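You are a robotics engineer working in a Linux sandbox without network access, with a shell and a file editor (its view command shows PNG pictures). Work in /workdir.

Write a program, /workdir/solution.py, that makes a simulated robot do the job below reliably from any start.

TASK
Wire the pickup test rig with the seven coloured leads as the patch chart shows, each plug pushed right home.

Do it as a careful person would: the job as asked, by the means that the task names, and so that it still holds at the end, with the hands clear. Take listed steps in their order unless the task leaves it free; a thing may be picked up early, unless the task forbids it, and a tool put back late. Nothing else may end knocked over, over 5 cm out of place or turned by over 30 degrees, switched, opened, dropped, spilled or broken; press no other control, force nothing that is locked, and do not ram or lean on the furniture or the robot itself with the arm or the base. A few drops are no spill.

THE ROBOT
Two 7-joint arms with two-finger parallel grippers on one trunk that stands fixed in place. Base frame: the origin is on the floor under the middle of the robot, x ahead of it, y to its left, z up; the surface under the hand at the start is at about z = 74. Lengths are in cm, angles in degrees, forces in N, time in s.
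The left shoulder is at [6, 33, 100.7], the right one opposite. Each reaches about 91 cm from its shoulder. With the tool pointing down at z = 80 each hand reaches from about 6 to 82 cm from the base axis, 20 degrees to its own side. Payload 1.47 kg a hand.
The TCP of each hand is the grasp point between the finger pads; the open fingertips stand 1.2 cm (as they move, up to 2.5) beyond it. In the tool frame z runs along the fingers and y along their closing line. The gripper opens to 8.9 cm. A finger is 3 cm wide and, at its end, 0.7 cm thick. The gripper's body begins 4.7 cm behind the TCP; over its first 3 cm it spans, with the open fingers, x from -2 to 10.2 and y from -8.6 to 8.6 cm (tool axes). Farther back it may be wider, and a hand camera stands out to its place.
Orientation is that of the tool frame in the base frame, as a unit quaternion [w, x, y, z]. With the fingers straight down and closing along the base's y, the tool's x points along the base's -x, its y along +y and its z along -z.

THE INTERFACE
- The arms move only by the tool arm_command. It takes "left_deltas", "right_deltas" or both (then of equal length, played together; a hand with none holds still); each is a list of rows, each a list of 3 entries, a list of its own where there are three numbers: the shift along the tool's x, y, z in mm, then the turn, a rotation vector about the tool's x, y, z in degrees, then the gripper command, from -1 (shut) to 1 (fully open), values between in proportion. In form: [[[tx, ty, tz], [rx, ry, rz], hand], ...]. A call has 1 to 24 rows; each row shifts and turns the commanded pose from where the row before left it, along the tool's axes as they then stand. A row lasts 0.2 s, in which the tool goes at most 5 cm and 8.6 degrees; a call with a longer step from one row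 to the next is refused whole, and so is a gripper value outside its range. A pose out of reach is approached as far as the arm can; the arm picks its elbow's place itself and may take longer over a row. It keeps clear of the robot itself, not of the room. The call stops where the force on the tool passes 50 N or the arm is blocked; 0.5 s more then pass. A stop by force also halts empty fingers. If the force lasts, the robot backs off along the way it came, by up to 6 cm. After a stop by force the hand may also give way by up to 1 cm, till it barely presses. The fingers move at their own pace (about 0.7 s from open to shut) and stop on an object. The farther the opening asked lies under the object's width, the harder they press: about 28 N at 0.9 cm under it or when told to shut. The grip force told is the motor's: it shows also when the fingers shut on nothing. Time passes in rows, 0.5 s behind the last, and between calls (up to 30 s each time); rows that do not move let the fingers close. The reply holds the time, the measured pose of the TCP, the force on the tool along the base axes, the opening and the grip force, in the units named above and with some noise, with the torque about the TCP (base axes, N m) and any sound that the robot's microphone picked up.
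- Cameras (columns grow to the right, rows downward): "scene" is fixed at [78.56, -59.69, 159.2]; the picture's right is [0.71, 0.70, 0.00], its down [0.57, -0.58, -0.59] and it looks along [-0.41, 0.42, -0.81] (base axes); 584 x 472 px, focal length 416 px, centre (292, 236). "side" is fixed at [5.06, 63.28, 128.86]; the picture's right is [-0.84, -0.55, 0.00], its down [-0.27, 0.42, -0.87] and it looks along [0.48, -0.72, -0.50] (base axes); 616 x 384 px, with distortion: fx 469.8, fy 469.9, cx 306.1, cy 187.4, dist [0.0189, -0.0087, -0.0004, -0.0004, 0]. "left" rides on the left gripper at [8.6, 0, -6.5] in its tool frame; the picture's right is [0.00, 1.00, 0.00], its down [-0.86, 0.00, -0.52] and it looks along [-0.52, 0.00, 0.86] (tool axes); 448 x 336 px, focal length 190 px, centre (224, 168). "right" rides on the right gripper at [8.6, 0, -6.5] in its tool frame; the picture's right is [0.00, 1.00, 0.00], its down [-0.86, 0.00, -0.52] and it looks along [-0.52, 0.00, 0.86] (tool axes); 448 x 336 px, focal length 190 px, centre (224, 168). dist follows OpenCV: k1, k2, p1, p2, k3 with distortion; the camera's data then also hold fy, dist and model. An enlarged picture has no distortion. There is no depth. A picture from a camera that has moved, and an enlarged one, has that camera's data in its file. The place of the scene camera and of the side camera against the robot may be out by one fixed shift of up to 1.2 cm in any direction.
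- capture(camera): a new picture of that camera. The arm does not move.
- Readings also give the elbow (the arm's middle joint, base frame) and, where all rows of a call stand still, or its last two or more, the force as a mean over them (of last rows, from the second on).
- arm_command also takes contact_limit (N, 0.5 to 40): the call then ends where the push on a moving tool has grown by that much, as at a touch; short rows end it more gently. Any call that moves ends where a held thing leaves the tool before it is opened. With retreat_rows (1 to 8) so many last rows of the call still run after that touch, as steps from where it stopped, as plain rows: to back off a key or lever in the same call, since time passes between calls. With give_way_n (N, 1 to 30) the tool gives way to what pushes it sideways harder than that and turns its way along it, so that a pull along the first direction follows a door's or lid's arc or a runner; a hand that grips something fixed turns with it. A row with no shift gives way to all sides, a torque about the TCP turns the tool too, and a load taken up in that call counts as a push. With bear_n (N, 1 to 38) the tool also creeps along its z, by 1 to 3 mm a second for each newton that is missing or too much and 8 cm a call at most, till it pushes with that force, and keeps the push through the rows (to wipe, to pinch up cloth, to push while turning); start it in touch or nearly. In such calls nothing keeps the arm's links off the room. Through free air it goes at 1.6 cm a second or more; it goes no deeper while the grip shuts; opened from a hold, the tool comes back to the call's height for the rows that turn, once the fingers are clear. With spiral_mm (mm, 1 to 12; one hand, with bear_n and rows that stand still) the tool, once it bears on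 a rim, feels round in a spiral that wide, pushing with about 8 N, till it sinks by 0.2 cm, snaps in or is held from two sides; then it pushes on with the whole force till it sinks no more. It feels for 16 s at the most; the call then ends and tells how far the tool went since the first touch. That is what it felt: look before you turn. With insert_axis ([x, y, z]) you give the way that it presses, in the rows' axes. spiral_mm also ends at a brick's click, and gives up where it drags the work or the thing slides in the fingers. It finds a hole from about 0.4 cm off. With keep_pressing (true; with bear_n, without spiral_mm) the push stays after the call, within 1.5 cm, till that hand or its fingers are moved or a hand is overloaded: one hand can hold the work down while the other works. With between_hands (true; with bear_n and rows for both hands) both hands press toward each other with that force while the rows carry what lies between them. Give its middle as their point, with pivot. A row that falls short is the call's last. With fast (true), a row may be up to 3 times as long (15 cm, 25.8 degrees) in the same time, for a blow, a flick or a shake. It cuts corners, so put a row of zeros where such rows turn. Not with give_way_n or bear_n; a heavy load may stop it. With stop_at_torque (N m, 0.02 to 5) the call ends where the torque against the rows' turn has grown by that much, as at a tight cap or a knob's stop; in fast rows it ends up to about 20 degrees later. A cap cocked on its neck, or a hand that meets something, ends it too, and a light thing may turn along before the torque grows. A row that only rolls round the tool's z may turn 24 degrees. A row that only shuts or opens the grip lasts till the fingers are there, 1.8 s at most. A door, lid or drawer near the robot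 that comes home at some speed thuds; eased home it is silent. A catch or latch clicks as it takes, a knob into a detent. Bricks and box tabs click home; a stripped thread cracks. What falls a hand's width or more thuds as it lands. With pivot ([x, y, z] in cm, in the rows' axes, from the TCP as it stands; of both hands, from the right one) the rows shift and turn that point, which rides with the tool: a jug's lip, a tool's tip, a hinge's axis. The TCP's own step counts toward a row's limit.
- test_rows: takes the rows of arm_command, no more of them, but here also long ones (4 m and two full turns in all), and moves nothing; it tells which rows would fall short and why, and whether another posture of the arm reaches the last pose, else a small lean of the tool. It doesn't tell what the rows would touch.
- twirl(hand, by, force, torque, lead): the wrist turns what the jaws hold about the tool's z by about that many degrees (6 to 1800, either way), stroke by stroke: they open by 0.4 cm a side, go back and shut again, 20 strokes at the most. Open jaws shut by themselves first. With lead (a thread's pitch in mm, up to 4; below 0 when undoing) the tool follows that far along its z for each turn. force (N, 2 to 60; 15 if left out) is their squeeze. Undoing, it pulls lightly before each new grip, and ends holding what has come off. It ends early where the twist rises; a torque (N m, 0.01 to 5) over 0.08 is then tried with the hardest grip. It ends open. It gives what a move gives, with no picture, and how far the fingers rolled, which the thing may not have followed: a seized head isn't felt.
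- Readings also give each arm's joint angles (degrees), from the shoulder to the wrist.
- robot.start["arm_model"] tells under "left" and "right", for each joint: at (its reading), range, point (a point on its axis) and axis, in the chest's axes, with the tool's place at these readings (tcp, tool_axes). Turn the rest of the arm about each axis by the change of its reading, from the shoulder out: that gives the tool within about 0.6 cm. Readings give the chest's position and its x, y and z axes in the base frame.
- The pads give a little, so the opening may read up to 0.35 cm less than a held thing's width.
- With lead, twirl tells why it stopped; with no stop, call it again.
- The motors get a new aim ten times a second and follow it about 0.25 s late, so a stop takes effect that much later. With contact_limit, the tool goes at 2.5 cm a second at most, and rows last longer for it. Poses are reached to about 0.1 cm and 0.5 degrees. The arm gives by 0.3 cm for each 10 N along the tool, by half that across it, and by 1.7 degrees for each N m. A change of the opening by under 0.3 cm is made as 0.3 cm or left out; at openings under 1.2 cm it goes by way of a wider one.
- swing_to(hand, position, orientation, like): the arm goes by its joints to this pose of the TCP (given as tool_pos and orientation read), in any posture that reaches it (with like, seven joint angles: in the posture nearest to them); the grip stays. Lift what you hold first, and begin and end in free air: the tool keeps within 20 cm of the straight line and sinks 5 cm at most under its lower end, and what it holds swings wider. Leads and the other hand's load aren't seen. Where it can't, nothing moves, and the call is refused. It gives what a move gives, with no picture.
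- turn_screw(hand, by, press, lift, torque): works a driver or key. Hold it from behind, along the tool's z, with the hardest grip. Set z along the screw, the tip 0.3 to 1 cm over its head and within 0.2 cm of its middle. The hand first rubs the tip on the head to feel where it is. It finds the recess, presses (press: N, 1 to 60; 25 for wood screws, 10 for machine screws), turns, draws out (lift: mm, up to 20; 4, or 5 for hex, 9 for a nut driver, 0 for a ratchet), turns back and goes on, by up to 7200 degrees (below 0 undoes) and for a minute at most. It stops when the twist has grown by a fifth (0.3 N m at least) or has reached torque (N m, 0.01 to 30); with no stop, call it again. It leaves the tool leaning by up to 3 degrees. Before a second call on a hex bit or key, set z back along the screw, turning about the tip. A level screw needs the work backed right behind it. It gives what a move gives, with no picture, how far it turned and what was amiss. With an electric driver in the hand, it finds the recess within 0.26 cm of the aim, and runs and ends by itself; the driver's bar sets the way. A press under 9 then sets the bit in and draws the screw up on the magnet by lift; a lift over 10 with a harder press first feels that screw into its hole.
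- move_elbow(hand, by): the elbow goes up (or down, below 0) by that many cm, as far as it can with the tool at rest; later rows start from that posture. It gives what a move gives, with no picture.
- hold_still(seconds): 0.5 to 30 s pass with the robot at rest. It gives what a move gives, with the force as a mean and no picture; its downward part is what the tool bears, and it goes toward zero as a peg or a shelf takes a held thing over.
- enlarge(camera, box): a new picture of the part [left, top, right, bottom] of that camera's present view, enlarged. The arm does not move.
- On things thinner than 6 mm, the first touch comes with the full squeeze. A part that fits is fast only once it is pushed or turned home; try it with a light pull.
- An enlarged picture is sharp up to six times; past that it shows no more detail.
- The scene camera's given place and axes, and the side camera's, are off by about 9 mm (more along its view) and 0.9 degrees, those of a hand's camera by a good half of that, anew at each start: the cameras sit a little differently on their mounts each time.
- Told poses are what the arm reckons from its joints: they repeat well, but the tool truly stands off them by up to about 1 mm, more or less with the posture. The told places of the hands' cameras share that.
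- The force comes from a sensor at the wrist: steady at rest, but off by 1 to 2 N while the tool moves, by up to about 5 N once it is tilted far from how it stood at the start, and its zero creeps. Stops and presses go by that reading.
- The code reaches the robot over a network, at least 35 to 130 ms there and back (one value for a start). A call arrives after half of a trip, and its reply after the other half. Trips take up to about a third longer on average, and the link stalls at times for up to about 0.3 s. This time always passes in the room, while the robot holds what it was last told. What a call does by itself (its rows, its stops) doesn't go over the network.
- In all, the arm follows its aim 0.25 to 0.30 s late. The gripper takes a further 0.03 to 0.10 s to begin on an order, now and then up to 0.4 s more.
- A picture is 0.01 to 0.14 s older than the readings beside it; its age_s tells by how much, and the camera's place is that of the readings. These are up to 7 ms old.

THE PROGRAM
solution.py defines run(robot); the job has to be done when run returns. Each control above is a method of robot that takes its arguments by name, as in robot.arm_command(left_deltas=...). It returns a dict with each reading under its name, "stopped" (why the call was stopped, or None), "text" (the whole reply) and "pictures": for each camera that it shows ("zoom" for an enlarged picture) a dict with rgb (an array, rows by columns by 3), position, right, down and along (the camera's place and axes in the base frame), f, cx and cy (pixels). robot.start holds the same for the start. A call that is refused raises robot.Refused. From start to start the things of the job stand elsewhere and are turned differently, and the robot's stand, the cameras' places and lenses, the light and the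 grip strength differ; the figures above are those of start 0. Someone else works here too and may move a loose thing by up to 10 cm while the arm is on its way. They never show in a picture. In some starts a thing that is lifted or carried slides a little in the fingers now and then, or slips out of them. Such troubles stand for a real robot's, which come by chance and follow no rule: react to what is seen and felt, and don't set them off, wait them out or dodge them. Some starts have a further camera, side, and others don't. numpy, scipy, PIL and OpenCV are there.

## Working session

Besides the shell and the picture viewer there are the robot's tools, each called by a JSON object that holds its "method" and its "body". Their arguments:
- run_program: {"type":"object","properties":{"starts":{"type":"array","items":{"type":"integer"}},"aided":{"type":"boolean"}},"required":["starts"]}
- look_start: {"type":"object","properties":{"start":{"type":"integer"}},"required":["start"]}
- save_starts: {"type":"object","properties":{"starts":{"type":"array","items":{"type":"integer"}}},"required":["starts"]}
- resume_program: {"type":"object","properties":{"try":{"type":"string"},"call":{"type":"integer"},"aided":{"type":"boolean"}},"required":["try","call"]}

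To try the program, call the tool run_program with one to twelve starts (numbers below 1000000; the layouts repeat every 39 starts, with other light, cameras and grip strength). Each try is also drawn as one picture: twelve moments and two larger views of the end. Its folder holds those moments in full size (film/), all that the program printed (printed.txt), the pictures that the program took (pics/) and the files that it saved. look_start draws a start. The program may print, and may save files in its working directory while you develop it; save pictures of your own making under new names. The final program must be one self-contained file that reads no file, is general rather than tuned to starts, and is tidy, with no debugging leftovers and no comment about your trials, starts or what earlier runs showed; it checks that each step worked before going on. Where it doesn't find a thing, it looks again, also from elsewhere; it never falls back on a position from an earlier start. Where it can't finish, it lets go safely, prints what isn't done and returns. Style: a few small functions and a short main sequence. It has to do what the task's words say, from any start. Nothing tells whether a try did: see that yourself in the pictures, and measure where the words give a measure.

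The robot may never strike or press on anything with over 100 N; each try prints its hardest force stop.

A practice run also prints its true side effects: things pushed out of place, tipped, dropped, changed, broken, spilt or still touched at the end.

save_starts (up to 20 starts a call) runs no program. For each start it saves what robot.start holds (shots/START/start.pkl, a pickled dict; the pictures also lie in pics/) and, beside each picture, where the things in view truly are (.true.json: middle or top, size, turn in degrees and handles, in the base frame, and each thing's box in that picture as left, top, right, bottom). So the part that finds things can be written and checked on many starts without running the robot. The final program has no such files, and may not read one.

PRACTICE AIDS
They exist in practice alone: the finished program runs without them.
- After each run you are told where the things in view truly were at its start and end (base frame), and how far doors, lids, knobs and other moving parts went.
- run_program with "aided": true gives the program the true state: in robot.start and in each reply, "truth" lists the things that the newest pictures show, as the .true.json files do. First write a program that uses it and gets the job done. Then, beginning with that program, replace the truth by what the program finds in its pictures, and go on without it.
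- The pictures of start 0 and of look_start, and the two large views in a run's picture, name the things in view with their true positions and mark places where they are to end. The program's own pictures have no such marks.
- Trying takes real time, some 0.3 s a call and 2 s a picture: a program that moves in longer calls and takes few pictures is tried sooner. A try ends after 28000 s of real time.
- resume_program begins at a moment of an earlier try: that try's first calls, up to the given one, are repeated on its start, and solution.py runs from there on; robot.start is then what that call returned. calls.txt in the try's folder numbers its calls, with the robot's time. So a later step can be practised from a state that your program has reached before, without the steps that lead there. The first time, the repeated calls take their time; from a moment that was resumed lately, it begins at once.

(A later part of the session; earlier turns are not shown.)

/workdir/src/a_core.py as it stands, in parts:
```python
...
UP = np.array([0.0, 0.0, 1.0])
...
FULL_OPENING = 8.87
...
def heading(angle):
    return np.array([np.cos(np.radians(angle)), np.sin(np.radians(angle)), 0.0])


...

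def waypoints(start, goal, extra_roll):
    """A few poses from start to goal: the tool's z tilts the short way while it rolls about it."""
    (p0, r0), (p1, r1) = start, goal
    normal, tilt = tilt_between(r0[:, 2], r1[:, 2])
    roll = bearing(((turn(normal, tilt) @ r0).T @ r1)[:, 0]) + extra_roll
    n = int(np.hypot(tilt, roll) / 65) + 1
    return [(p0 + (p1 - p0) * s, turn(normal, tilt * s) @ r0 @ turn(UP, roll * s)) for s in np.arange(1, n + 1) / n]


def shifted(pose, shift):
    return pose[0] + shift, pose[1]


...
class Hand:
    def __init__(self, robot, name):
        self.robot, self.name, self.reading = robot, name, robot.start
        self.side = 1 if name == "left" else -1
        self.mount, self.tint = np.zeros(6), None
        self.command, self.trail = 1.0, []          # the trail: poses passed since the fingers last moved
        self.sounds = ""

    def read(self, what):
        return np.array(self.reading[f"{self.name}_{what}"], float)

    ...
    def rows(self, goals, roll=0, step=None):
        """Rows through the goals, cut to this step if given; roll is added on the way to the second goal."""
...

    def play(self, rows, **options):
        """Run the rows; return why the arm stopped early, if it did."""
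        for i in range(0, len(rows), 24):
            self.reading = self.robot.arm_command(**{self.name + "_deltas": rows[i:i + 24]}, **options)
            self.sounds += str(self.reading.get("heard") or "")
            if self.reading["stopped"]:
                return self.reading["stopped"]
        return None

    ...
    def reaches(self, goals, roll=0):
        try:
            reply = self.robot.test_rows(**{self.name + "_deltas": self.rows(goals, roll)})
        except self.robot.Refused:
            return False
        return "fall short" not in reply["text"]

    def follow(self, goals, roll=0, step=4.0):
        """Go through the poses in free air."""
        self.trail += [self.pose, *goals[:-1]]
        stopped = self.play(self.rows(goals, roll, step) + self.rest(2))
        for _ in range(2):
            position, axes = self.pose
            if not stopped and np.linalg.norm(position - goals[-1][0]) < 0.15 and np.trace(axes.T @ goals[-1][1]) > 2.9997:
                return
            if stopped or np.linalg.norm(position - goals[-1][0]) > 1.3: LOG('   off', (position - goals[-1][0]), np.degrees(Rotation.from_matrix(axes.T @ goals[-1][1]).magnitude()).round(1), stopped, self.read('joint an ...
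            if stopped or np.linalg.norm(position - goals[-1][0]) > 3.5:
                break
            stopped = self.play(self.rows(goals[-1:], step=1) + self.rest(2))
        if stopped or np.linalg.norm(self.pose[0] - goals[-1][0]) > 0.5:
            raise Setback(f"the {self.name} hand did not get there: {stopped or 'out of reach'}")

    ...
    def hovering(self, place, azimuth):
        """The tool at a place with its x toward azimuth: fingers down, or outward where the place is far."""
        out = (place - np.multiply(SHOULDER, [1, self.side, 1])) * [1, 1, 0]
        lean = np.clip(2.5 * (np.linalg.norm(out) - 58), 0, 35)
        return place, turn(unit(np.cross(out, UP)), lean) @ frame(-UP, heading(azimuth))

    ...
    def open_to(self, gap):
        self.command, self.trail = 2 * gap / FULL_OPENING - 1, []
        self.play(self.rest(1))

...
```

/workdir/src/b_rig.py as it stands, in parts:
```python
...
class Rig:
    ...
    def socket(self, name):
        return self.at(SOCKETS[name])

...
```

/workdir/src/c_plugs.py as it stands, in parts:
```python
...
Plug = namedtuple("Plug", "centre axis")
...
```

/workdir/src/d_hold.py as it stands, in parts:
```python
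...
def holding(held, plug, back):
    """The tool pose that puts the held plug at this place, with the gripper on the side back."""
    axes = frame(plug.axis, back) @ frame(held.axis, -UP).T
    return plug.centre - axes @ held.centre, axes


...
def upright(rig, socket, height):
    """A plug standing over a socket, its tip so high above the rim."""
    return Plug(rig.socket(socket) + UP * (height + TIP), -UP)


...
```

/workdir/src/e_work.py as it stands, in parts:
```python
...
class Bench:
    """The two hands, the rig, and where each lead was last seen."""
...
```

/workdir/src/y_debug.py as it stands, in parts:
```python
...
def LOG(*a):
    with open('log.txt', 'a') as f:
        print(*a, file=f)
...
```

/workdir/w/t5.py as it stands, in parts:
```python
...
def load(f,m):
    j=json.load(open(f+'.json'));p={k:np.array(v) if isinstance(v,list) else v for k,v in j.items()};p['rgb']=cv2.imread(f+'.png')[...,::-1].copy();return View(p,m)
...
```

```bash
cd /workdir && cat src/d_hold.py src/e_work.py src/f_plug.py src/y_debug.py src/z_main.py
```

```text
# ---------------------------------------------------------------- holds

GAP, SKIN = 2.7, 0.4                                # the opening before a grasp; the fingertips' rounding
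SLANTS = (35, 45)                                   # between the fingers and a plug that they push home
LANE = -9.5                                         # the free strip before the selector, in the rig's frame
Grasp = namedtuple("Grasp", "cost plug held pose")


def gripper_outline():
    """Points SKIN inside the gripper and its camera, in the tool frame."""
    zs, thick, wide = np.array([(-22, 4.2, 4.6), (-14, 4, 4.8), (-9, 3.2, 5), (-4.7, 2.3, 6.1), (-2, 0, GAP / 2 + 1.7),
                                (1.2, 0, GAP / 2 + 1.1), (2.1, 0, GAP / 2 + 0.3)]).T
    points = [(x, y, z) for x, z in [(8, -6.4), (10, -7.5), (11.6, -9.5), (9, -12), (-6.6, -9.4), (-6.6, -14)]
              for y in (-1.6, 0, 1.6)]
    for z, i, j in product(np.r_[-22:-8:2, -7.7:1.5:1, 2.1], (-1, 0, 1), (-1, 1)):
        points.append((i * 1.15, j * np.interp(z, zs, wide), z))
        if z < -4:
            points.append((i * np.interp(z, zs, thick), j * 3, z))
    return np.array(points)


OUTLINE = gripper_outline()


def hold(angle, depth, flipped=False):
    """Where a plug lies in the tool frame when the fingers meet its barrel at this angle and depth."""
    sine, cosine = np.sin(np.radians(angle)) * (-1 if flipped else 1), np.cos(np.radians(angle))
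    axis = np.array([sine, 0, cosine])
    return Plug(2.1 * UP + 0.15 * axis - (1.15 * abs(cosine) - depth) * frame(axis, -UP)[:, 0], axis)


def holding(held, plug, back):
    """The tool pose that puts the held plug at this place, with the gripper on the side back."""
    axes = frame(plug.axis, back) @ frame(held.axis, -UP).T
    return plug.centre - axes @ held.centre, axes


def room(rig, pose):
    """How far the gripper at a pose stays off the table and off the rig."""
    points = pose[0] + OUTLINE @ pose[1].T
    return points[:, 2].min() - rig.table - SKIN, rig.clearance(points).min() - SKIN


class Clutter:
    """What else stands or lies on the table about a place."""
    CELL, HALF = 0.25, 24

    def __init__(self, rig, views, centre):
        self.centre = np.r_[centre[:2], rig.table + 0.4]
        points = grid(self.centre, self.HALF, self.CELL)
        bench = np.max([view.sample(1 - plug_maps(view, "red")[..., 2], points) for view in views], 0)
        seen = np.sum([view.sample(np.ones(view.rgb.shape[:2], np.float32), points) for view in views], 0) > 1.5
        self.covered = (1 - bench) * seen
        bulky = (self.covered > 0.5) & (rig.clearance(points) > 3) & (rig.local(points)[..., 0] > LANE - 5)
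        bulky = ndimage.binary_opening(bulky, cv2.getStructuringElement(cv2.MORPH_ELLIPSE, (9, 9)))
        bulky[0, 0] = True
        self.distance = (ndimage.distance_transform_edt(~bulky) - ndimage.distance_transform_edt(bulky)) * self.CELL

    def value(self, plan, points):
        cells = ((points - self.centre)[:, :2] + self.HALF) / self.CELL
        return ndimage.map_coordinates(plan, cells.T, order=1, mode="nearest")

    def cost(self, pose):
        """Grows as the gripper nears bulky things or its fingertips come down on something."""
        points = pose[0] + OUTLINE @ pose[1].T
        height = points[:, 2] - self.centre[2]
        nearest = np.min(self.value(self.distance, points) + 0.4 * np.maximum(height - 13, 0))
        low = height < 1
        return 2 * max(2.5 - nearest, 0) + (3 * self.value(self.covered, points[low]).mean() if low.any() else 0)


def grasps(rig, clutter, plugs, angles, flips):
    """The clear ways to take one of the plugs, the best first."""
    found = []
    for plug, angle, flipped, roll in product(plugs, angles, flips, range(-180, 180, 20)):
        back = turn(plug.axis, roll) @ frame(plug.axis, UP + [1e-3, 0, 0])[:, 0]
        for depth in (0.8, 0.5, 0.2):
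            held = hold(angle, depth, flipped)
            pose = holding(held, plug, back)
            table, boxes = np.minimum(room(rig, pose), room(rig, shifted(pose, -3 * pose[1][:, 2])))
            if table > 0 and boxes > 0.2:
                cost = (clutter.cost(pose) + (abs(roll) / 60) ** 2 * (1.2 + plug.axis[2]) + 2 * (1 + pose[1][2, 2])
                        + max(1 - boxes, 0) - depth)
                found.append(Grasp(cost, plug, held, pose))
                break
    return sorted(found, key=lambda grasp: grasp.cost)


def upright(rig, socket, height):
    """A plug standing over a socket, its tip so high above the rim."""
    return Plug(rig.socket(socket) + UP * (height + TIP), -UP)


def leans(rig, socket, held):
    """The sides to which the gripper can lean over a socket, the best first."""
    wanted = (150, 165, 135, 180, 120, -165) if SOCKETS[socket][0] == 0 else (-90, -75, -105, -60, -120)
    home = upright(rig, socket, BARREL - TIP)
    sides = [rig.axes @ heading(angle) for angle in wanted]
    return [side for side in sides if room(rig, holding(held, home, side))[1] > -0.1]


# ---------------------------------------------------------------- the bench

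HANG = 27                                           # a plug lifted so high has the other clear of the table
LOOKOUTS = [(-5, 14), (12, 16), (-5, -42), (10, -48), (-9, -5), (-9, -25), (8, -5), (8, -25), (3, 30), (3, -62)]


class Bench:
    """The two hands, the rig, and where each lead was last seen."""

    def __init__(self, robot):
        self.left, self.right = Hand(robot, "left"), Hand(robot, "right")
        self.rig, self.busy, self.places = None, None, {}
        self.left.park()
        self.right.park()

    def use(self, hand):
        """Give the bench to this hand, or to none; the hand that had it is parked."""
        if self.busy not in (hand, None):
            self.busy.park()
        self.busy = hand
        return hand

    def hands_for(self, place):
        return (self.left, self.right) if self.rig.local(place)[1] > 3 else (self.right, self.left)


def find_rig(bench):
    hand = bench.use(bench.right)
    for x, y, distance in [(47, -5, 46), (45, -18, 40), (45, 10, 40), (55, -5, 40), (35, -5, 40)]:
        view = hand.look_from(np.array([x, y, WORK_HEIGHT + RIG_HEIGHT]), distance, (0.1, 0), 1.3)
        rig = view and spot_rig(view, WORK_HEIGHT + RIG_HEIGHT)
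        if rig:
            return rig
    raise Setback("the rig is not in sight")


def calibrate(bench, hand, rig):
    """Learn from the sockets how the hand's camera sits and tints; return the rig as this hand sees it."""
    side, middle = bench.use(hand).side, rig.at([3, -17, 0])
    stations = [(32, 0, (0.15, 0)), (28, -50, (0, -0.15)), (36, 0, (0.4, 0)), (28, 35, (0.1, -0.3)), (30, -25, (0.05, -0.5))]
    views = [hand.look_from(middle, distance, (x, y * side), 1.6, (azimuth * side, 0))
             for distance, azimuth, (x, y) in stations]
    views = [view for view in views if view]
    hand.mount, rig = fit_mount(views, rig)
    strip = grid(rig.at([LANE, -15, -RIG_HEIGHT]), (3, 12), 0.5)
    colours = np.vstack([View(view.picture, hand.mount).sample(view.rgb, strip).reshape(-1, 3) for view in views])
    hand.tint = np.median(split_light(np.log(colours[colours.min(1) > 30] + 8.0))[0], 0)
    return rig


def settled(rig, plug):
    """The plug, laid flat on the table if it nearly is."""
    if plug.centre[2] < rig.table + RADIUS + 0.35 and abs(plug.axis[2]) < 0.22:
        return Plug(np.r_[plug.centre[:2], rig.table + RADIUS], unit(plug.axis * [1, 1, 0]))
    return plug


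def views_of(bench, place, distance, zoom):
    """Views of a place from three sides, none from behind the rig."""
    ahead = max(0.1, (bench.rig.local(place)[0] - 12) / distance)
    slants = [(ahead, -0.45), (ahead, 0.45), (ahead + 0.4, 0), (3 * ahead - 0.6, 0)]
    for hand in bench.hands_for(place):
        bench.use(hand)
        views = list(islice(filter(None, (hand.look_from(place, distance, slant, zoom) for slant in slants)), 3))
        if len(views) >= 2:
            return views
    return []


def loose_plugs(bench, views, colour, place, half):
    rig = bench.rig
    plugs = find_plugs(views, colour, place, half, rig.table + np.arange(RADIUS, 10, 0.5)) if views else []
    return [settled(rig, plug) for plug in plugs if -17 < rig.local(plug.centre)[0] < 32 and not any(
        np.linalg.norm(plug.centre - upright(rig, socket, BARREL - TIP).centre) < 1.5 for socket in rig.seated)][:2]


def locate(bench, colour):
    """The loose plugs of a lead and the clutter about them: where it was last seen, or else anywhere."""
    rig = bench.rig
    lookouts = [rig.at([x, y, -RIG_HEIGHT]) for x, y in LOOKOUTS]
    while True:
        if colour in bench.places:
            place = bench.places.pop(colour)
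            views = views_of(bench, place, 33, 2.0)
            plugs = loose_plugs(bench, views, colour, place, 13)
            if plugs:
                bench.places[colour] = np.mean([plug.centre for plug in plugs], 0)
                return plugs, Clutter(rig, views, bench.places[colour])
        if not lookouts:
            raise Setback(f"the {colour} lead is not in sight")
        place = lookouts.pop(0)
        views = views_of(bench, place, 38, 1.7)
        for other in [colour] + [c for c in SHADES if c not in bench.places and c not in rig.seated.values() and c != colour]:
            plugs = loose_plugs(bench, views, other, place, 16)
            if plugs:
                bench.places[other] = np.mean([plug.centre for plug in plugs], 0)


# ---------------------------------------------------------------- taking and laying

def refit(hand, colour, plug, zoom, slides, swings):
    """The plug as a close look shows it, or None if it isn't there."""
    view = hand.look(plug.centre + plug.axis, zoom)
    sights = [(view, plug_maps(view, colour))]
    found = fit_plug(sights, plug, np.array(slides), np.reshape(swings, (-1, 3)))
    LOG('   refit', round(plug_cost(sights, found), 2), (found.centre - plug.centre) @ frame(plug.axis, hand.pose[1][:, 0]), (found.axis - plug.axis) @ frame(plug.axis, hand.pose[1][:, 0]))
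    return found if plug_cost(sights, found) < 0.5 else None


def holds_plug(hand):
    return hand.command == -1 and abs(hand.read("finger_gap") - 2 * RADIUS) < 0.25


def check_grip(hand, colour):
    if not holds_plug(hand):
        raise Setback(f"the {colour} plug is not in the fingers")


def in_hand(hand, colour, held):
    """Where the camera sees the plug in the tool frame, after any slide between the pads."""
    check_grip(hand, colour)
    position, axes = hand.pose
    axis = axes @ held.axis
    plug = refit(hand, colour, Plug(position + axes @ held.centre, axis), 2.4, [axis, axes[:, 1]], [])
    if not plug:
        raise Setback(f"the {colour} plug sits badly in the fingers")
    return Plug((plug.centre - position) @ axes, held.axis)


def standoff(pose, distance):
    return shifted(pose, -distance * pose[1][:, 2])


def take(hand, colour, grasp, route):
    """Look at the plug once more from close by, grasp it and lift it a little."""
    hand.open_to(GAP + 1)
    hand.follow(*route)
    axis, sight = grasp.plug.axis, unit(grasp.plug.centre - hand.pose[0] - hand.pose[1] @ LENS)
    plane = frame(UP if axis[2] == 0 else sight, axis)[:, :2].T
    plug = refit(hand, colour, grasp.plug, 3, plane, plane[1:])
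    if not plug:
        raise Setback(f"the {colour} plug has moved")
    hand.open_to(GAP)
    pose = holding(grasp.held, plug, -grasp.pose[1][:, 2])
    hand.follow([standoff(pose, 1.5)], step=1.5)
    if hand.feel(pose, 4):
        LOG('   touched', (hand.pose[0] - pose[0]))
        hand.follow([shifted(hand.pose, 0.12 * UP)])
    TRUTH(hand, 'before', grasp.held)
    hand.open_to(0)
    TRUTH(hand, 'shut', grasp.held)
    hand.follow([shifted(hand.pose, 2 * UP)], step=1)
    TRUTH(hand, 'lifted', grasp.held)
    check_grip(hand, colour)


def let_go(hand):
    hand.open_to(GAP)
    hand.follow([standoff(hand.pose, 5)], step=1)


def back_out(hand):
    """After a setback: take a held plug back the way it came, and let go."""
    if holds_plug(hand) and hand.trail:
        first, *way = hand.trail
        hand.play(hand.rows(way[::-1] + [shifted(first, 3 * UP)], step=2))
        hand.feel(first, 3)
    hand.open_to(GAP)
    hand.play(hand.rows([standoff(hand.pose, 5)], step=1))


def partner_side(plug, plugs):
    """1 if the lead's other plug lies beside this one on its left, -1 on its right, else 0."""
    beside = [np.cross(plug.axis, other.centre - plug.centre)[2] for other in plugs if other.axis @ plug.axis > 0.5]
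    return np.sign(sum(beside))


def lay_poses(rig, hand, grasp, x, y, hanging):
    """From the grasp to just over the table at x and y, the tip to the left; a loose lead is laid in a U."""
    def over(x, y, height):
        return hand.hovering(rig.at([x, y, height - RIG_HEIGHT]), facing(last[1]))

    last = holding(grasp.held, Plug(rig.at([x, y, RADIUS + 1 - RIG_HEIGHT]), rig.axes @ heading(80)), UP)
    if not hanging:
        return [shifted(grasp.pose, 7 * UP), over(x - 1, y - 2, 12), last]
    start = rig.local(grasp.plug.centre)[1]
    corner = max(start, 12) if start > 3 else min(start, -45) if start < -37 else start
    return [shifted(grasp.pose, HANG * UP), over(LANE, corner, HANG + 2), over(x, y + 8, HANG + 2), over(x - 1, y - 6, 13), last]


def relay(bench, colour, plugs, clutter, near, attempt):
    """Lay one of the plugs before the selector by the socket near, where the right hand can take it aslant."""
    rig, hanging = bench.rig, colour not in bench.rig.seated.values()
    options = grasps(rig, clutter, plugs, (90, 70, 110, 50), (False, True))
    options.sort(key=lambda grasp: grasp.cost + 2 * partner_side(grasp.plug, plugs))    # the U should bend toward the rig
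    x, y = (-13, 8) if hanging else [(-9, 2), (-13, 8), (-9, -4)][attempt % 3]
    bench.use(None)
    for short, grasp, hand in product((0, 6, 12, 20), options[:8], bench.hands_for(plugs[0].centre)):
        inward = 2 * hanging * (1 + partner_side(grasp.plug, plugs))
        way = lay_poses(rig, hand, grasp, x + inward, SOCKETS[near][1] + y - short, hanging)
        route = hand.route(standoff(grasp.pose, 6), [grasp.pose] + way)
        if route:
            LOG(' relay', hand.name, short, round(grasp.cost, 1), partner_side(grasp.plug, plugs), rig.local(grasp.plug.centre), grasp.plug.axis, grasp.held.axis, grasp.pose[1][:, 2])
            take(bench.use(hand), colour, grasp, route)
            bench.places[colour] = way[-1][0]
            hand.follow(way, step=2.5)
            hand.feel(shifted(hand.pose, -1.2 * UP), 3)
            let_go(hand)
            SNAP(bench)
            return
    raise Setback(f"no hand can take the {colour} lead")

# ---------------------------------------------------------------- plugging

# Where to feel for a socket, toward the camera and across; the camera judges the first less well.
PROBES = sorted(((0.2 * (i + j / 2) - 0.12, 0.17 * j) for i in range(-6, 7) for j in range(-2, 3)),
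                key=lambda at: np.hypot(at[0] + 0.13, 2 * at[1]))[:30]


def first_poses(rig, hand, grasp, socket, side):
    """The way of a lead's first plug toward its socket, so low that the other stays on the table."""
    return [shifted(grasp.pose, 5 * UP), hand.hovering(rig.at([-8, SOCKETS[socket][1], 11.5]), bearing(side))]


def second_poses(rig, hand, grasp, socket, side, anchor):
    """The way of a second plug: over the cords and round the first, turning so as not to twist the lead."""
    chord, span = grasp.plug.centre - 2 * grasp.plug.axis - rig.socket(anchor), rig.socket(socket) - rig.socket(anchor)
    sweep, start = wrapped(bearing(span) - bearing(chord)), facing(grasp.pose[1])
    yaw = 2 * sweep + wrapped(bearing(side) - start - 2 * sweep)
    poses = [shifted(grasp.pose, 5 * UP)]
    for part, height in ((0.05, 13), (0.3, 17), (0.55, 18), (0.8, 18), (1, 16)):
        radius = np.interp(part, (0, 0.5, 1), (np.linalg.norm(chord[:2]), 7, np.linalg.norm(span)))
        place = rig.socket(anchor) + radius * heading(bearing(chord) + part * sweep) + height * UP
        poses.append(hand.hovering(place, start + part * yaw))
    return poses


def push(hand, forces):
    """Push a plug down its socket, giving way sideways so that it does not bind; return whether it snapped home."""
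    way, hand.sounds = dict(insert_axis=(-UP @ hand.pose[1]).tolist(), give_way_n=1.5), ""
    for force in forces:
        z = hand.pose[0][2]
        hand.play(hand.rest(10), bear_n=force, **way)
        LOG('   push', force, round(hand.pose[0][2] - z, 2), hand.read('force'), hand.read('finger_gap'), hand.sounds)
        if "snap" in hand.sounds:
            break
    hand.play(hand.rest(8), bear_n=2, **way)
    return "snap" in hand.sounds


def feel_for_socket(rig, hand, colour, socket, held, side):
    """From over the socket, find it by eye and touch and set the plug's tip into it."""
    TRUTH(hand, 'over', held)
    ring = find_ring(hand.look(rig.socket(socket), 3), rig.socket(socket), 0.6)
    LOG('   ring', ring if ring is None else (ring - rig.socket(socket)) @ frame(UP, side), hand.read('joint angles').round())
    rim, depths = rig.socket(socket) if ring is None else ring, []
    for probe in PROBES:
        check_grip(hand, colour)
        touching = holding(held, Plug(rim + frame(UP, side)[:, :2] @ probe + TIP * UP, -UP), side)
        hand.follow([shifted(hand.pose, UP * max(0, touching[0][2] + 0.5 - hand.pose[0][2])), shifted(touching, 0.7 * UP)], step=1)
        hand.feel(shifted(touching, -1.6 * UP), 4)
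        depths.append(touching[0][2] - hand.pose[0][2])
        if depths[-1] > 0.7 or len(depths) in (1, 5, 15): TRUTH(hand, 'peck', held)
        if depths[-1] > 0.7:
            LOG('   probes', np.array(probe), np.array(depths))
            return rim
    LOG('   probes', np.array(depths))
    raise Setback(f"the {colour} plug does not find socket {socket}")


def pinching(top, axes):
    """The tool pose whose fingertips meet the strain relief over the barrel's top."""
    return top + 0.7 * UP - axes @ [1.0, 0, 2.1], axes


def press_shoulder(hand, top):
    """Pinch a plug that stands in its socket by the strain relief and push on its barrel; return whether it snapped."""
    for lift in (0, 0.5, 1.0):
        hand.open_to(GAP - 0.5)
        pinch = pinching(top + lift * UP, hand.pose[1])
        hand.follow([shifted(hand.pose, UP * (pinch[0] - hand.pose[0])[2]), pinch], step=1)
        hand.open_to(0)
        if hand.read("finger_gap") < 1.0:
            return push(hand, (16, 20, 24, 28))
    return False


def seat(rig, hand, colour, socket, held, side):
    """From over the socket, put the held plug in and push it home."""
    mouth = feel_for_socket(rig, hand, colour, socket, held, side)
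    rig.seated[socket] = colour
    rig.proud.add(socket)
    if not push(hand, (14, 17, 19, 21)):
        top = hand.pose[0] + hand.pose[1] @ held.centre + BARREL * UP
        if not press_shoulder(hand, np.r_[top[:2], max(top[2], mouth[2] + 2 * BARREL + 0.6)]):
            return
    rig.proud.remove(socket)


def press_again(bench, socket):
    """Come back to a plug that did not snap, as when its own cord lay under it."""
    rig, hand, held = bench.rig, bench.use(bench.right), hold(SLANTS[0], 0.2)
    top = rig.socket(socket) + (2 * BARREL + 0.6) * UP
    for side in leans(rig, socket, held):
        pinch = pinching(top, holding(held, upright(rig, socket, 0), side)[1])
        route = hand.route(standoff(pinch, 6), [pinch])
        if route:
            hand.open_to(GAP)
            hand.follow(*route)
            hand.follow([pinch], step=1)
            if press_shoulder(hand, top):
                rig.proud.remove(socket)
            let_go(hand)
            return


def plugging_options(rig, clutter, plugs, socket, partner):
    """The slanted grasps that serve; a loose lead has to lie whole before its socket."""
    bend = 0
    if partner not in rig.seated:
        x, y, _ = (rig.local(np.array([plug.centre for plug in plugs])) - [0, SOCKETS[socket][1], 0]).T
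        if len(plugs) < 2 or x.max() > -4 or np.abs(y).max() > 16:
            return []
        bend = 1 if SOCKETS[partner][1] > SOCKETS[socket][1] else -1      # the lead's U should open toward the partner
    options = [grasp for grasp in grasps(rig, clutter, plugs, SLANTS, (False,)) if grasp.cost < 6]
    return sorted(options, key=lambda grasp: grasp.cost + 10 * grasp.held.axis[0] + bend * partner_side(grasp.plug, plugs))[:6]


def plug_in(bench, colour, socket, partner, attempt):
    """Put a loose plug of this lead into the socket, or lay it where that can be done next."""
    rig, hand, second = bench.rig, bench.right, partner in bench.rig.seated
    plugs, clutter = locate(bench, colour)
    bench.use(None)
    options = plugging_options(rig, clutter, plugs, socket, partner)
    LOG('  plugs', [(rig.local(p.centre).round(1).tolist(), p.axis.round(2).tolist()) for p in plugs], 'costs', [round(g.cost, 1) for g in options])
    for grasp in options:
        for side in leans(rig, socket, grasp.held)[:3]:
            way = (second_poses(rig, hand, grasp, socket, side, partner) if second
                   else first_poses(rig, hand, grasp, socket, side))
            end = [holding(grasp.held, upright(rig, socket, height), side) for height in (4, -3)]
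            route = hand.route(standoff(grasp.pose, 6), [grasp.pose, *way, *end])
            if not route: WHY(hand, [grasp.pose, *way, *end])
            if route:
                LOG(' take', round(grasp.cost, 1), rig.local(grasp.plug.centre), grasp.pose[1][:, 2], grasp.held.centre, grasp.held.axis[0].round(2), round(bearing(side)), route[1], [round(facing(w[1])) for w in way])
                take(bench.use(hand), colour, grasp, route)
                hand.follow(way[:2], step=2)
                held = in_hand(hand, colour, grasp.held)
                hand.follow(way[2:] + [holding(held, upright(rig, socket, 4), side)], step=2)
                seat(rig, hand, colour, socket, held, side)
                let_go(hand)
                bench.places[colour] = rig.at([LANE, SOCKETS[socket][1] + 4, 1 - RIG_HEIGHT])
                return
    relay(bench, colour, plugs, clutter, partner if second else socket, attempt)

np.set_printoptions(precision=2, suppress=True, linewidth=200)
import os
LOGF = []
def LOG(*a):
    with open('log.txt', 'a') as f:
        print(*a, file=f)
def TRUTH(hand, tag, held):
    if 'truth' not in hand.robot.start: return
    t = hand.robot.capture(camera=hand.name).get('truth')
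    t = t if isinstance(t, list) else t['things']
    P, A = hand.pose
    for x in t:
        if 'plug' in x['name'] and np.linalg.norm(np.array(x['centre']) - P - A @ held.centre) < 3:
            want = A @ held.axis
            LOG('   TRUTH', tag, x['centre'], x.get('yaw'), x.get('tilt'), 'off', (np.array(x['centre']) - P - A @ (held.centre + held.axis)) @ frame(want, -A[:, 2]),
                'want tilt', round(np.degrees(np.arccos(-want[2])), 1), 'bearing', round(bearing(want)), 'gap', hand.read('finger_gap'))
def SNAP(bench, cam='scene', w=105):
    robot = bench.right.robot
    c = robot.start['pictures'][cam]
    d = bench.rig.at([-3, -15, 5]) - c['position']
    u = np.array([c['cx'] + c['f'] * (d @ c['right']) / (d @ c['along']), c['cy'] + c['f'] * (d @ c['down']) / (d @ c['along'])])
    H, W = c['rgb'].shape[:2]; h = w * H / W
    u = np.clip(u, [w, h], [W - w, H - h])
    robot.enlarge(camera=cam, box=[u[0] - w, u[1] - h, u[0] + w, u[1] + h])
def WHY(hand, poses):
    goal = standoff(poses[0], 6)
    poses = [shifted(pose, UP * max(0, CRUISE - pose[0][2])) for pose in (hand.pose, goal)] + [goal] + poses
    out = []
    for roll in (0, 360, -360):
        lo, hi = 1, len(poses)
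        while hi - lo > 1:
            mid = (lo + hi) // 2
            lo, hi = (mid, hi) if hand.reaches(poses[:mid], roll) else (lo, mid)
        out.append(hi - 4)
    LOG('   why', out, 'of', len(poses) - 4, [round(facing(w[1])) for w in poses[3:]])

def run(robot):
    bench = Bench(robot)
    rig = find_rig(bench)
    calibrate(bench, bench.left, rig)
    rig = bench.rig = calibrate(bench, bench.right, rig)
    wiring = read_chart(bench.right, rig)
    LOG(bench.rig.origin, bench.right.tint, bench.left.tint, wiring)
    for colour, *ends in wiring:
        for socket, partner in (ends, ends[::-1]):
            LOG(colour, socket, bench.right.reading['t'])
            for attempt in range(5):
                try:
                    plug_in(bench, colour, socket, partner, attempt)
                except Setback as e:
                    LOG('SETBACK', e, bench.busy and bench.busy.read('joint angles'))
                    SNAP(bench)
                    if bench.busy:
                        back_out(bench.busy)
                    if 'not in sight' in str(e) and attempt: break
                if socket in bench.rig.seated:
                    bench.use(None)
                    SNAP(bench)
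                    break
            if socket not in rig.seated:
                LOG('GIVEN UP', colour, socket)
                break
        for socket in rig.proud & set(ends):
            LOG('again', socket)
            try:
                press_again(bench, socket)
            except Setback as e:
                LOG('SETBACK', e)
                back_out(bench.busy)
    bench.use(None)
    SNAP(bench)
    LOG('END', len(rig.seated), rig.proud, bench.right.reading['t'])
```

```bash
cd /workdir && cat src/z_t3.py src/z_t4.py; cat w/off.py w/kin.py w/ms.py w/mi.py w/lg.sh w/build.sh w/test.sh; ls runs w; df -h . | tail -1
```

```text
def pin_hold(angle, depth, flipped):
    held = hold(angle, depth, flipped)
    return Plug(held.centre - (3.25 + 0.8 * abs(np.cos(np.radians(angle)))) * held.axis, held.axis)
DEEP = Plug(np.array([0.7, 0, 1.5]), np.array([0.5736, 0, 0.8192]))

def run(robot):
    bench = Bench(robot); L, R = bench.left, bench.right
    for rx, ry in [(38, 19), (43, 24), (43, -1), (58, -1), (55, 19)]:
        rig = Rig(rx, ry, 77.83, 0)
        for yk in (0, -15, -30):
            out = []
            for flipped in (True, False):
                row = ''
                for p in (70, 90, 110, 130, 150):
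                    H = Plug(rig.at([-10, yk + 6, 11]), -UP)
                    pose = holding(pin_hold(90, 0.2, flipped), H, heading(p))
                    top = holding(pin_hold(90, 0.2, flipped), Plug(H.centre + 12 * UP, heading(p)), UP)
                    ok = [roll for roll in (0, 360, -360) if L.reaches([L.pose, top, pose], roll)]
                    row += {0: '0', 360: '+', -360: '-'}[ok[0]] if ok else '.'
                out.append(row)
            LOG((rx, ry, yk), out)
    for (x, y), p, s, flipped in [((35, 10), 110, -100, True), ((35, 10), 130, -130, True), ((45, -20), 130, -100, True), ((29, 26), 100, -100, True), ((40, 0), 110, -100, False)]:
        try:
            H = Plug(np.array([x, y, 96.0]), -UP)
            pose = holding(pin_hold(90, 0.2, flipped), H, heading(p))
            top = holding(pin_hold(90, 0.2, flipped), Plug(H.centre + 12 * UP, heading(p)), UP)
            L.open_to(0.7); R.open_to(GAP)
            route = L.route(top, [pose]); L.follow(*route); L.follow([pose])
            goal = holding(DEEP, H, heading(s))
            route = R.route(shifted(goal, 10 * heading(s)), [goal])
            LOG((x, y), p, s, flipped, 'route', bool(route), L.read('joint angles').round())
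            route = R.route(shifted(goal, 10 * heading(s)))
            R.follow(*route)
            LOG(robot.test_rows(right_deltas=R.rows([goal]))['text'][:300])
            R.follow([goal], step=1)
            LOG(' there', R.pose[0] - goal[0], L.pose[0] - pose[0], R.read('joint angles').round(), R.read('force'))
            robot.enlarge(camera='scene', box=[150, 80, 450, 322])
            R.follow([shifted(goal, 10 * heading(s))])
        except Exception as e:
            LOG('ERR', repr(e))
        R.park(); L.park()

def rock(hand, point, angle, force, turns=2):
    p, R = hand.pose
    spins = [turn(heading(a), angle) for a in range(0, 360 * turns, 45)] + [np.eye(3)]
    rows = hand.rows([(point + r @ (p - point), r @ R) for r in spins])
    return hand.play(rows + hand.rest(2), bear_n=force, insert_axis=(-UP @ R).tolist())

def run(robot):
    hand = Hand(robot, 'right'); hand.command = -1.0
    held = Plug(np.array([-0.03, 0, 2.3]), np.array([.574, 0, .819]))
    def tip():
        P, A = hand.pose
        return P + A @ (held.centre + TIP * held.axis)
    mouth = np.r_[tip()[:2], 77.89]
    LOG(tip() - mouth)
    hand.look(mouth + 2 * UP, 2.5)
    zero = np.array([1.3, -1.2, -1.5])
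    for force in (10, 15, 15, 15, 15):
        t = hand.reading['t']
        side = (hand.read('force') - zero) * [1, 1, 0]
        s = hand.play(hand.rows([shifted(hand.pose, 0.02 * side)], step=0.06) + hand.rest(4), bear_n=force, insert_axis=(-UP @ hand.pose[1]).tolist())
        LOG(s, round(hand.reading['t'] - t, 1), tip() - mouth, hand.read('force'), hand.read('finger_gap'), hand.reading.get('heard'))
        if snapped(hand): break
    hand.look(mouth + 2 * UP, 2.5)
# offline access to a run's pictures
import sys,glob,json,os
import numpy as np
for f in 'a_core b_rig c_plugs c_chart d_hold e_work f_plug'.split(): exec(open(f'/workdir/src/{f}.py').read())
np.set_printoptions(precision=2,suppress=True,linewidth=200)
LOG=print
class Run:
    def __init__(s,name):
        s.d=sorted(glob.glob('/workdir/runs/*'))[-1] if name=='-' else sorted(glob.glob(f'/workdir/runs/{name}*'))[0]
        s.files={int(os.path.basename(f).split('_')[0]):f for f in glob.glob(s.d+'/pics/*.png') if '/000_' not in f}
        s.ids=sorted(s.files)
        v=[View(s.pic(i),np.zeros(6)) for i in s.ids[:11]]
        rig=spot_rig(v[0],77.8);s.mount={};s.tint={}
        for h,vs in(('left',v[1:6]),('right',v[6:11])):
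            s.mount[h],s.rig=fit_mount(vs,rig)
            strip = grid(s.rig.at([LANE, -15, -RIG_HEIGHT]), (3, 12), 0.5)
            colours = np.vstack([View(view.picture, s.mount[h]).sample(view.rgb, strip).reshape(-1, 3) for view in vs])
            s.tint[h] = np.median(split_light(np.log(colours[colours.min(1) > 30] + 8.0))[0], 0)
    def pic(s,i):
        j=json.load(open(s.files[i][:-3]+'json'));j={k:np.array(v) if isinstance(v,list) else v for k,v in j.items()}
        j['rgb']=cv2.imread(s.files[i])[...,::-1].copy();return j
    def view(s,i,h='right'): return View(s.pic(i),s.mount[h],s.tint[h])
from base import *
class Arm:
    def __init__(s,st,h):
        m=st['arm_model'][h];s.at=np.radians(m['at']);s.lim=np.radians(m['range'])
        o=np.array(st['chest position']);s.pt=np.array(m['point'])+o;s.ax=np.array(m['axis']);s.ax/=np.linalg.norm(s.ax,axis=1)[:,None]
        s.tcp=np.array(m['tcp'])+o;s.R=Ro.from_matrix(np.array(m['tool_axes']).T).as_matrix()
    def fk(s,q):
        Rs=Ro.from_rotvec(s.ax*(q-s.at)[:,None]).as_matrix()
        R=np.eye(3);t=np.zeros(3);P=[];A=[]
        for i in range(7):
            P.append(R@s.pt[i]+t);A.append(R@s.ax[i])
            t=t+R@(s.pt[i]-Rs[i]@s.pt[i]);R=R@Rs[i]
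        return R@s.tcp+t,R@s.R,np.array(P),np.array(A)
    def ik(s,q,p,R,n=40,null=0):
        q=q.copy()
        for k in range(n):
            p0,R0,P,A=s.fk(q)
            e=np.r_[(p-p0)/25,Ro.from_matrix(R@R0.T).as_rotvec()]
            if np.linalg.norm(e)<1e-3:break
            J=np.vstack([np.cross(A,p0-P).T/25,A.T])
            dq=J.T@np.linalg.solve(J@J.T+2e-3*np.eye(6),e)
            q=np.clip(q+dq*min(1,.3/np.abs(dq).max()),s.lim[:,0],s.lim[:,1])
        return q,np.linalg.norm(e)
    def follow(s,q,poses):
        out=[]
        p,R,_,_=s.fk(q)
        for p1,R1 in poses:
            rv=Ro.from_matrix(R.T@R1).as_rotvec();n=int(max(np.linalg.norm(p1-p)/3,np.linalg.norm(rv)/.12))+1;w=0
            for i in range(1,n+1):
                q,e=s.ik(q,p+(p1-p)*i/n,R@Ro.from_rotvec(rv*i/n).as_matrix(),10);w=max(w,e)
            out.append((np.degrees(q).round().astype(int),w));p,R=p1,R1
        return out
def dirv(az):return np.array([np.cos(np.radians(az)),np.sin(np.radians(az)),0])
if __name__=='__main__':
    st=pickle.load(open('../shots/0/start.pkl','rb'));A=Arm(st,'right')
    qh=np.radians([0,0,0,120,0,60,-70])
    print(A.fk(qh)[:2])
    up=np.array([0,0,1.])
    for sx,sy in[(38,18.7),(43,24.4),(43,-1),(58.8,-1.3),(55,18.4)]:
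      for k in(0,3,6):
        S=np.array([sx,sy-5*k,77.8]);G=np.array([sx-10,S[1],76.5]);a=dirv(90)
        Rv=plugR(a,up,90);Rs=plugR(a,up,35);Rn=plugR(-up,dirv(180),35);Rf=plugR(-up,dirv(-80),35);Rm=plugR(-up,dirv(0),35)
        Rm=plugR(dirv(20)-up*1.0,up,35)
        o=A.follow(qh,[(G+up*15,Rv),(G,Rv),(G,Rs),(G+up*8,Rs),(S+[-6,0,8],Rn),(S+[-2,0,3],Rn)])
        o2=A.follow(np.radians(o[3][0]),[(S+[-4,0,15],Rm),(S+[6,-2,20],Rf),(S+[6,-2,3],Rf)])
        print((sx,sy,k),'stage',o[2][0],'near',o[-1][0],'%.2f'%max(w for _,w in o),'far',o2[-1][0],'%.2f'%max(w for _,w in o2))
# montage of scene-camera snaps (and optionally others) of a run: ms.py RUN cols width slice [all]
import sys,glob,os,json
sys.path.insert(0,'/workdir/w')
from mont import *
d=sorted(glob.glob('/workdir/runs/*'))[-1] if sys.argv[1]=='-' else sorted(glob.glob(f'/workdir/runs/{sys.argv[1]}*'))[0]
cols=int(sys.argv[2]);W=int(sys.argv[3])
sc=np.array(json.load(open(d+'/pics/000_scene.json'))['position'])
fs=sorted([f for f in glob.glob(d+'/pics/*.png') if '/000_' not in f],key=lambda f:int(os.path.basename(f).split('_')[0]))
if len(sys.argv)<6:fs=[f for f in fs if np.linalg.norm(np.array(json.load(open(f[:-3]+'json')).get('position',sc))-sc)<1] 
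n=len(fs);fs=eval('fs['+sys.argv[4]+']');ims=[]
for f in fs:
    im=cv2.imread(f);im=cv2.resize(im,(W,int(im.shape[0]*W/im.shape[1])),interpolation=cv2.INTER_AREA)
    cv2.putText(im,os.path.basename(f)[:-4],(3,14),0,0.5,(0,255,255),1);ims.append(im)
cv2.imwrite('/workdir/w/m.png',mont(ims,cols));print(d,n)
# montage of given picture numbers: mi.py RUN cols width a-b,c,...
import sys,glob,os
sys.path.insert(0,'/workdir/w')
from mont import *
d=sorted(glob.glob('/workdir/runs/*'))[-1] if sys.argv[1]=='-' else sorted(glob.glob(f'/workdir/runs/{sys.argv[1]}*'))[0]
cols=int(sys.argv[2]);W=int(sys.argv[3]);ims=[]
fs=sorted(glob.glob(d+'/pics/*.png'),key=lambda f:int(os.path.basename(f).split('_')[0]))
for r in sys.argv[4].split(','):
    a,b=(r.split('-')*2)[:2]
    for f in fs:
        if int(a)<=int(os.path.basename(f).split('_')[0])<=int(b):
            im=cv2.imread(f);im=cv2.resize(im,(W,int(im.shape[0]*W/im.shape[1])),interpolation=cv2.INTER_AREA)
            cv2.putText(im,os.path.basename(f)[:-4],(3,14),0,0.5,(0,255,255),1);ims.append(im)
cv2.imwrite('/workdir/w/m.png',mont(ims,cols));print(d,len(ims))
# compact log: lg.sh RUN
grep -v -e found -e refit -e '   ring' /workdir/runs/$1*/log.txt | sed -e 's/np.float64//g; s/  */ /g' | awk '/^ push/{printf "%s", " P" $2 ":" $3 ($NF=="snap"?"!":""); p=1; next} {if(p)print ""; p=0; print}' | cut -c1-${2:-170}
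cd /workdir; cat src/a_core.py src/b_rig.py src/c_plugs.py src/c_chart.py src/d_hold.py src/e_work.py src/f_plug.py src/y_debug.py src/z_main.py > solution.py; python3 -c "import ast;ast.parse(open('solution.py').read())"
cd /workdir; cat src/a_core.py src/b_rig.py src/c_plugs.py src/c_chart.py src/d_hold.py src/e_work.py src/f_plug.py src/y_debug.py src/$1 > solution.py; python3 -c "import ast;ast.parse(open('solution.py').read())"
runs:
003_start0
004_start0
005_start0
006_start0
007_start0
008_start0
008_start24
009_start1
009_start10
009_start11
009_start12
009_start14
009_start26
009_start27
009_start3
009_start4
009_start5
010_start0
011_start0
012_start0
013_start0
014_start0
015_start0
016_start0
017_start0
018_start0
019_start0
020_start0
021_start0
022_start0
023_start0
024_start0
024_start21
025_start21
026_start21
027_start0
027_start11
027_start21
028_start0
028_start11
029_start0

w:
base.py
build.sh
cal0.py
cal1.py
cal2.py
ch0.py
ch1.py
ch2.py
col.py
col2.py
geo.py
kin.py
lg.sh
m.png
m1.png
m2.png
mi.py
mont.py
mr.py
ms.py
off.py
rigs.pkl
rigs.py
rng.py
t2.py
t3.py
t4.py
t5.py
t6.py
t_find.py
test.sh
/dev/vda        252G  2.4G   79G   3% /
```

View /workdir/start0/pics/000_scene.png

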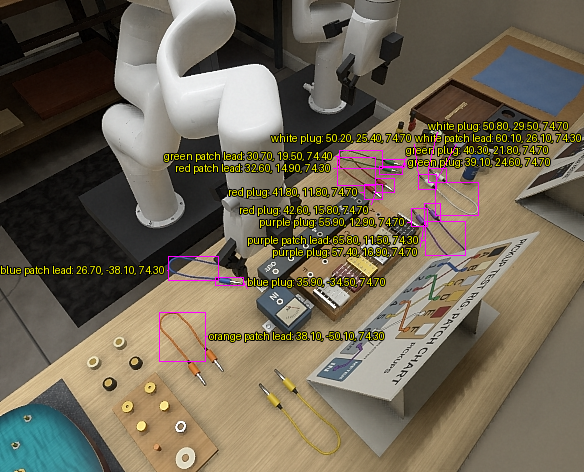

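```bash
cd /workdir && cp -r src src_old && python3 -c "
import pickle,json
st=pickle.load(open('shots/0/start.pkl','rb'))
print(st['arm_model']['left']['range']);print(st['arm_model']['right']['range'])
t=json.load(open('shots/0/pics/000_scene.true.json'))
t=t if isinstance(t,list) else t['things']
for x in t:
    if 'orange' in x['name'] or 'yellow' in x['name']: print(x)
"; sed -n 1,14p runs/027_start0/calls.txt | cut -c1-150; grep -n enlarge runs/027_start0/calls.txt | sed -n 10,16p | cut -c1-100
```

```text
[[-175.0, 175.0], [-116.0, 118.0], [-175.0, 175.0], [-3.0, 181.0], [-175.0, 175.0], [-95.0, 178.0], [-175.0, 175.0]]
[[-175.0, 175.0], [-116.0, 118.0], [-175.0, 175.0], [-3.0, 181.0], [-175.0, 175.0], [-95.0, 178.0], [-175.0, 175.0]]
{'name': 'orange patch lead', 'centre': [38.1, -50.1, 74.3], 'corners': [[32.7, -51.4, 74.2], [44.6, -52.7, 74.7], [44.9, -48.5, 74.7], [33.2, -48.2, 74.2]], 'top_z': 74.7, 'box': [159, 312, 205, 361]}
1 0.8 s arm_command
2 4.2 s swing_to
3 5.2 s arm_command
4 9.7 s swing_to
5 9.8 s test_rows
6 13.6 s arm_command
7 13.7 s enlarge
8 14.8 s arm_command
9 17.4 s swing_to
10 17.5 s test_rows
11 22.4 s arm_command
12 23.6 s arm_command
13 23.7 s enlarge
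14 23.8 s test_rows
39:39 57.0 s enlarge
42:42 60.3 s enlarge
45:45 64.2 s enlarge
50:50 73.8 s enlarge
53:53 76.8 s enlarge
56:56 80.9 s enlarge
62:62 88.3 s enlarge
```

```bash
cd /workdir && python3 - <<'EOF'
import re
s=open('src/a_core.py').read()
s=s.replace('''def waypoints(start, goal, extra_roll):
    """A few poses from start to goal: the tool's z tilts the short way while it rolls about it."""''','''def waypoints(start, goal, extra_roll=0, count=None):
    """Poses from start to goal: the tool's z tilts the short way while it rolls about it."""''')
s=s.replace("n = int(np.hypot(tilt, roll) / 65) + 1","n = count or int(np.hypot(tilt, roll) / 65) + 1")
s=s.replace('''        self.robot, self.name, self.reading = robot, name, robot.start
        self.side = 1 if name == "left" else -1
        self.mount, self.tint = np.zeros(6), None
        self.command, self.trail = 1.0, []          # the trail: poses passed since the fingers last moved
        self.sounds = ""
''','''        self.robot, self.name, self.reading = robot, name, robot.start
        self.side, self.other = 1 if name == "left" else -1, None
        self.mount, self.tint = np.zeros(6), None
        self.command, self.sounds = 1.0, ""
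        self.held, self.firm = None, False          # the plug in the tool frame; whether that hold can push it home
''')
s=s.replace('''    def play(self, rows, **options):
        """Run the rows; return why the arm stopped early, if it did."""
        for i in range(0, len(rows), 24):
            self.reading = self.robot.arm_command(**{self.name + "_deltas": rows[i:i + 24]}, **options)
''','''    def play(self, rows, others_rows=(), **options):
        """Run the rows; return why the arm stopped early, if it did."""
        for i in range(0, len(rows), 24):
            deltas = {hand.name + "_deltas": r[i:i + 24] for hand, r in ((self, rows), (self.other, others_rows)) if r}
            self.reading = self.other.reading = self.robot.arm_command(**deltas, **options)
''')
s=s.replace("        self.trail += [self.pose, *goals[:-1]]\n","")
s=s.replace('''        self.command, self.trail = 2 * gap / FULL_OPENING - 1, []
''','''        self.command, self.held, self.firm = 2 * gap / FULL_OPENING - 1, None, False
''')
open('src/a_core.py','w').write(s)
EOF
cat > src/z_t5.py <<'EOF'

def deep(angle):
    return Plug(np.array([0.7, 0, 1.5]), np.array([np.sin(np.radians(angle)), 0, np.cos(np.radians(angle))]))

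def run(robot):
    bench = Bench(robot); L, R = bench.left, bench.right
    D = deep(40)
    for rx, ry in [(38, 19), (38, 5), (43, 24), (43, -1), (58, -1), (55, 19)]:
        rig = Rig(rx, ry, 77.83, 0)
        st = np.array([rx - 9.5, 0, 74])
        res = []
        for H in (L, R):
            top = H.hovering(st + [0, 7 * H.side, 33], 90 * H.side)
            res.append([H.reaches([top])] + [H.reaches([top, holding(D, Plug(st + [0, 0, z], -UP), heading(90 * H.side))]) for z in (9, 16)])
        LOG((rx, ry), res)
        top = holding(D, Plug(st + [0, 5, 20], -UP), heading(90))
        for name in ('1', '2', '4', '6', 'OUT'):
            row = ''
            for lean in (105, 120, 135, 150, 165, 180):
                wait = holding(D, Plug(rig.socket(name) + [-6, 0, 10], -UP), heading(lean))
                way = [top, shifted(wait, 8 * UP), wait] + [holding(D, upright(rig, name, h), heading(lean)) for h in (4, -3.3)]
                row += 'o' if L.reaches(way) else 'w' if not L.reaches(way[:3]) else '.'
            LOG('  left', name, row)
        top = holding(D, Plug(st + [0, -5, 20], -UP), heading(-90))
        for name in ('A', 'C', 'F', 'IN'):
            row = ''
            for lean in (-60, -75, -90, -105, -120):
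                way = [top] + [holding(D, upright(rig, name, h), heading(lean)) for h in (14, 4, -3.3)]
                row += 'o' if R.reaches(way) else 'w' if not R.reaches(way[:2]) else '.'
            LOG('  right', name, row)
EOF
python3 - <<'EOF'
s=open('/workdir/src/e_work.py').read()
s=s.replace('''        self.rig, self.busy, self.places = None, None, {}
''','''        self.left.other, self.right.other = self.right, self.left
        self.rig, self.busy, self.places = None, None, {}
''')
open('/workdir/src/e_work.py','w').write(s)
EOF
sh w/test.sh z_t5.py
```

```text
(no output)
```

{"method": "run_program", "body": {"starts": [0]}}

```text
start 0: the program ran to its end; ended at 49 s after 400 calls; force stops 0; side effects: none; picture: runs/030_start0/film.png
truly, at the start (base frame, cm): green patch lead middle [30.7, 19.5, 74.4]; green plug middle [39.1, 24.6, 74.7], turned -70.0 degrees; green plug middle [40.3, 21.8, 74.7], turned -67.0 degrees; red patch lead middle [32.6, 14.9, 74.3]; red plug middle [42.6, 15.8, 74.7], turned -93.0 degrees; red plug middle [41.8, 11.8, 74.7], turned -96.0 degrees; white patch lead middle [60.1, 26.1, 74.3]; white plug middle [50.8, 29.5, 74.7], turned 82.0 degrees; white plug middle [50.2, 25.4, 74.7], turned 82.0 degrees; purple patch lead middle [65.8, 11.5, 74.3]; purple plug middle [57.4, 16.9, 74.7], turned 69.0 degrees; purple plug middle [55.9, 12.9, 74.7], turned 69.0 degrees; blue patch lead middle [26.7, -38.1, 74.3]; blue plug middle [33.6, -31.0, 74.7], turned -56.0 degrees; blue plug middle [35.9, -34.5, 74.7], turned -56.0 degrees; orange patch lead middle [38.1, -50.1, 74.3]
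truly, at the end (base frame, cm): green patch lead middle [30.7, 19.5, 74.4]; green plug middle [39.1, 24.6, 74.7], turned -70.0 degrees; green plug middle [40.3, 21.8, 74.7], turned -67.0 degrees; red patch lead middle [32.6, 14.9, 74.3]; red plug middle [42.6, 15.8, 74.7], turned -93.0 degrees; red plug middle [41.8, 11.8, 74.7], turned -96.0 degrees; white patch lead middle [60.1, 26.1, 74.3]; white plug middle [50.8, 29.5, 74.7], turned 82.0 degrees; white plug middle [50.2, 25.4, 74.7], turned 82.0 degrees; purple patch lead middle [65.8, 11.5, 74.3]; purple plug middle [57.4, 16.9, 74.7], turned 69.0 degrees; purple plug middle [55.9, 12.9, 74.7], turned 69.0 degrees; blue patch lead middle [26.7, -38.1, 74.3]; blue plug middle [33.6, -31.0, 74.7], turned -56.0 degrees; blue plug middle [35.9, -34.5, 74.7], turned -56.0 degrees; orange patch lead middle [38.1, -50.1, 74.3]
```

```bash
cd /workdir && cat $(ls -d runs/* | tail -1)/log.txt | tr '\n' ' ' | sed 's/ (/\n(/g; s/  */ /g'
```

```text
(38, 19) [[True, True, True], [True, True, True]] left 1 oowwww left 2 oowwww left 4 ooooww left 6 ooooww left OUT ooooww right A ooooo right C ooooo right F ooooo right IN ooooo
(38, 5) [[True, True, True], [True, True, True]] left 1 ooooww left 2 ooooww left 4 ooooww left 6 ooowww left OUT ooowww right A ooooo right C ooooo right F ooooo right IN ooooo
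(43, 24) [[True, True, True], [True, True, True]] left 1 ooowww left 2 ooowww left 4 ooooww left 6 ooooow left OUT ooooww right A ooooo right C ooooo right F ooooo right IN ooooo
(43, -1) [[True, True, True], [True, True, True]] left 1 ooooow left 2 ooooww left 4 ooooww left 6 ooowww left OUT ooowww right A ooooo right C ooooo right F ooooo right IN ooooo
(58, -1) [[True, True, True], [True, True, True]] left 1 ooooow left 2 ooooow left 4 ooooww left 6 ooooww left OUT ooowww right A ooooo right C ooooo right F ooooo right IN ooooo
(55, 19) [[True, True, True], [True, True, True]] left 1 oooooo left 2 oooooo left 4 oooooo left 6 ooooow left OUT ooooow right A woooo right C ooooo right F ooooo right IN ooooo 
```

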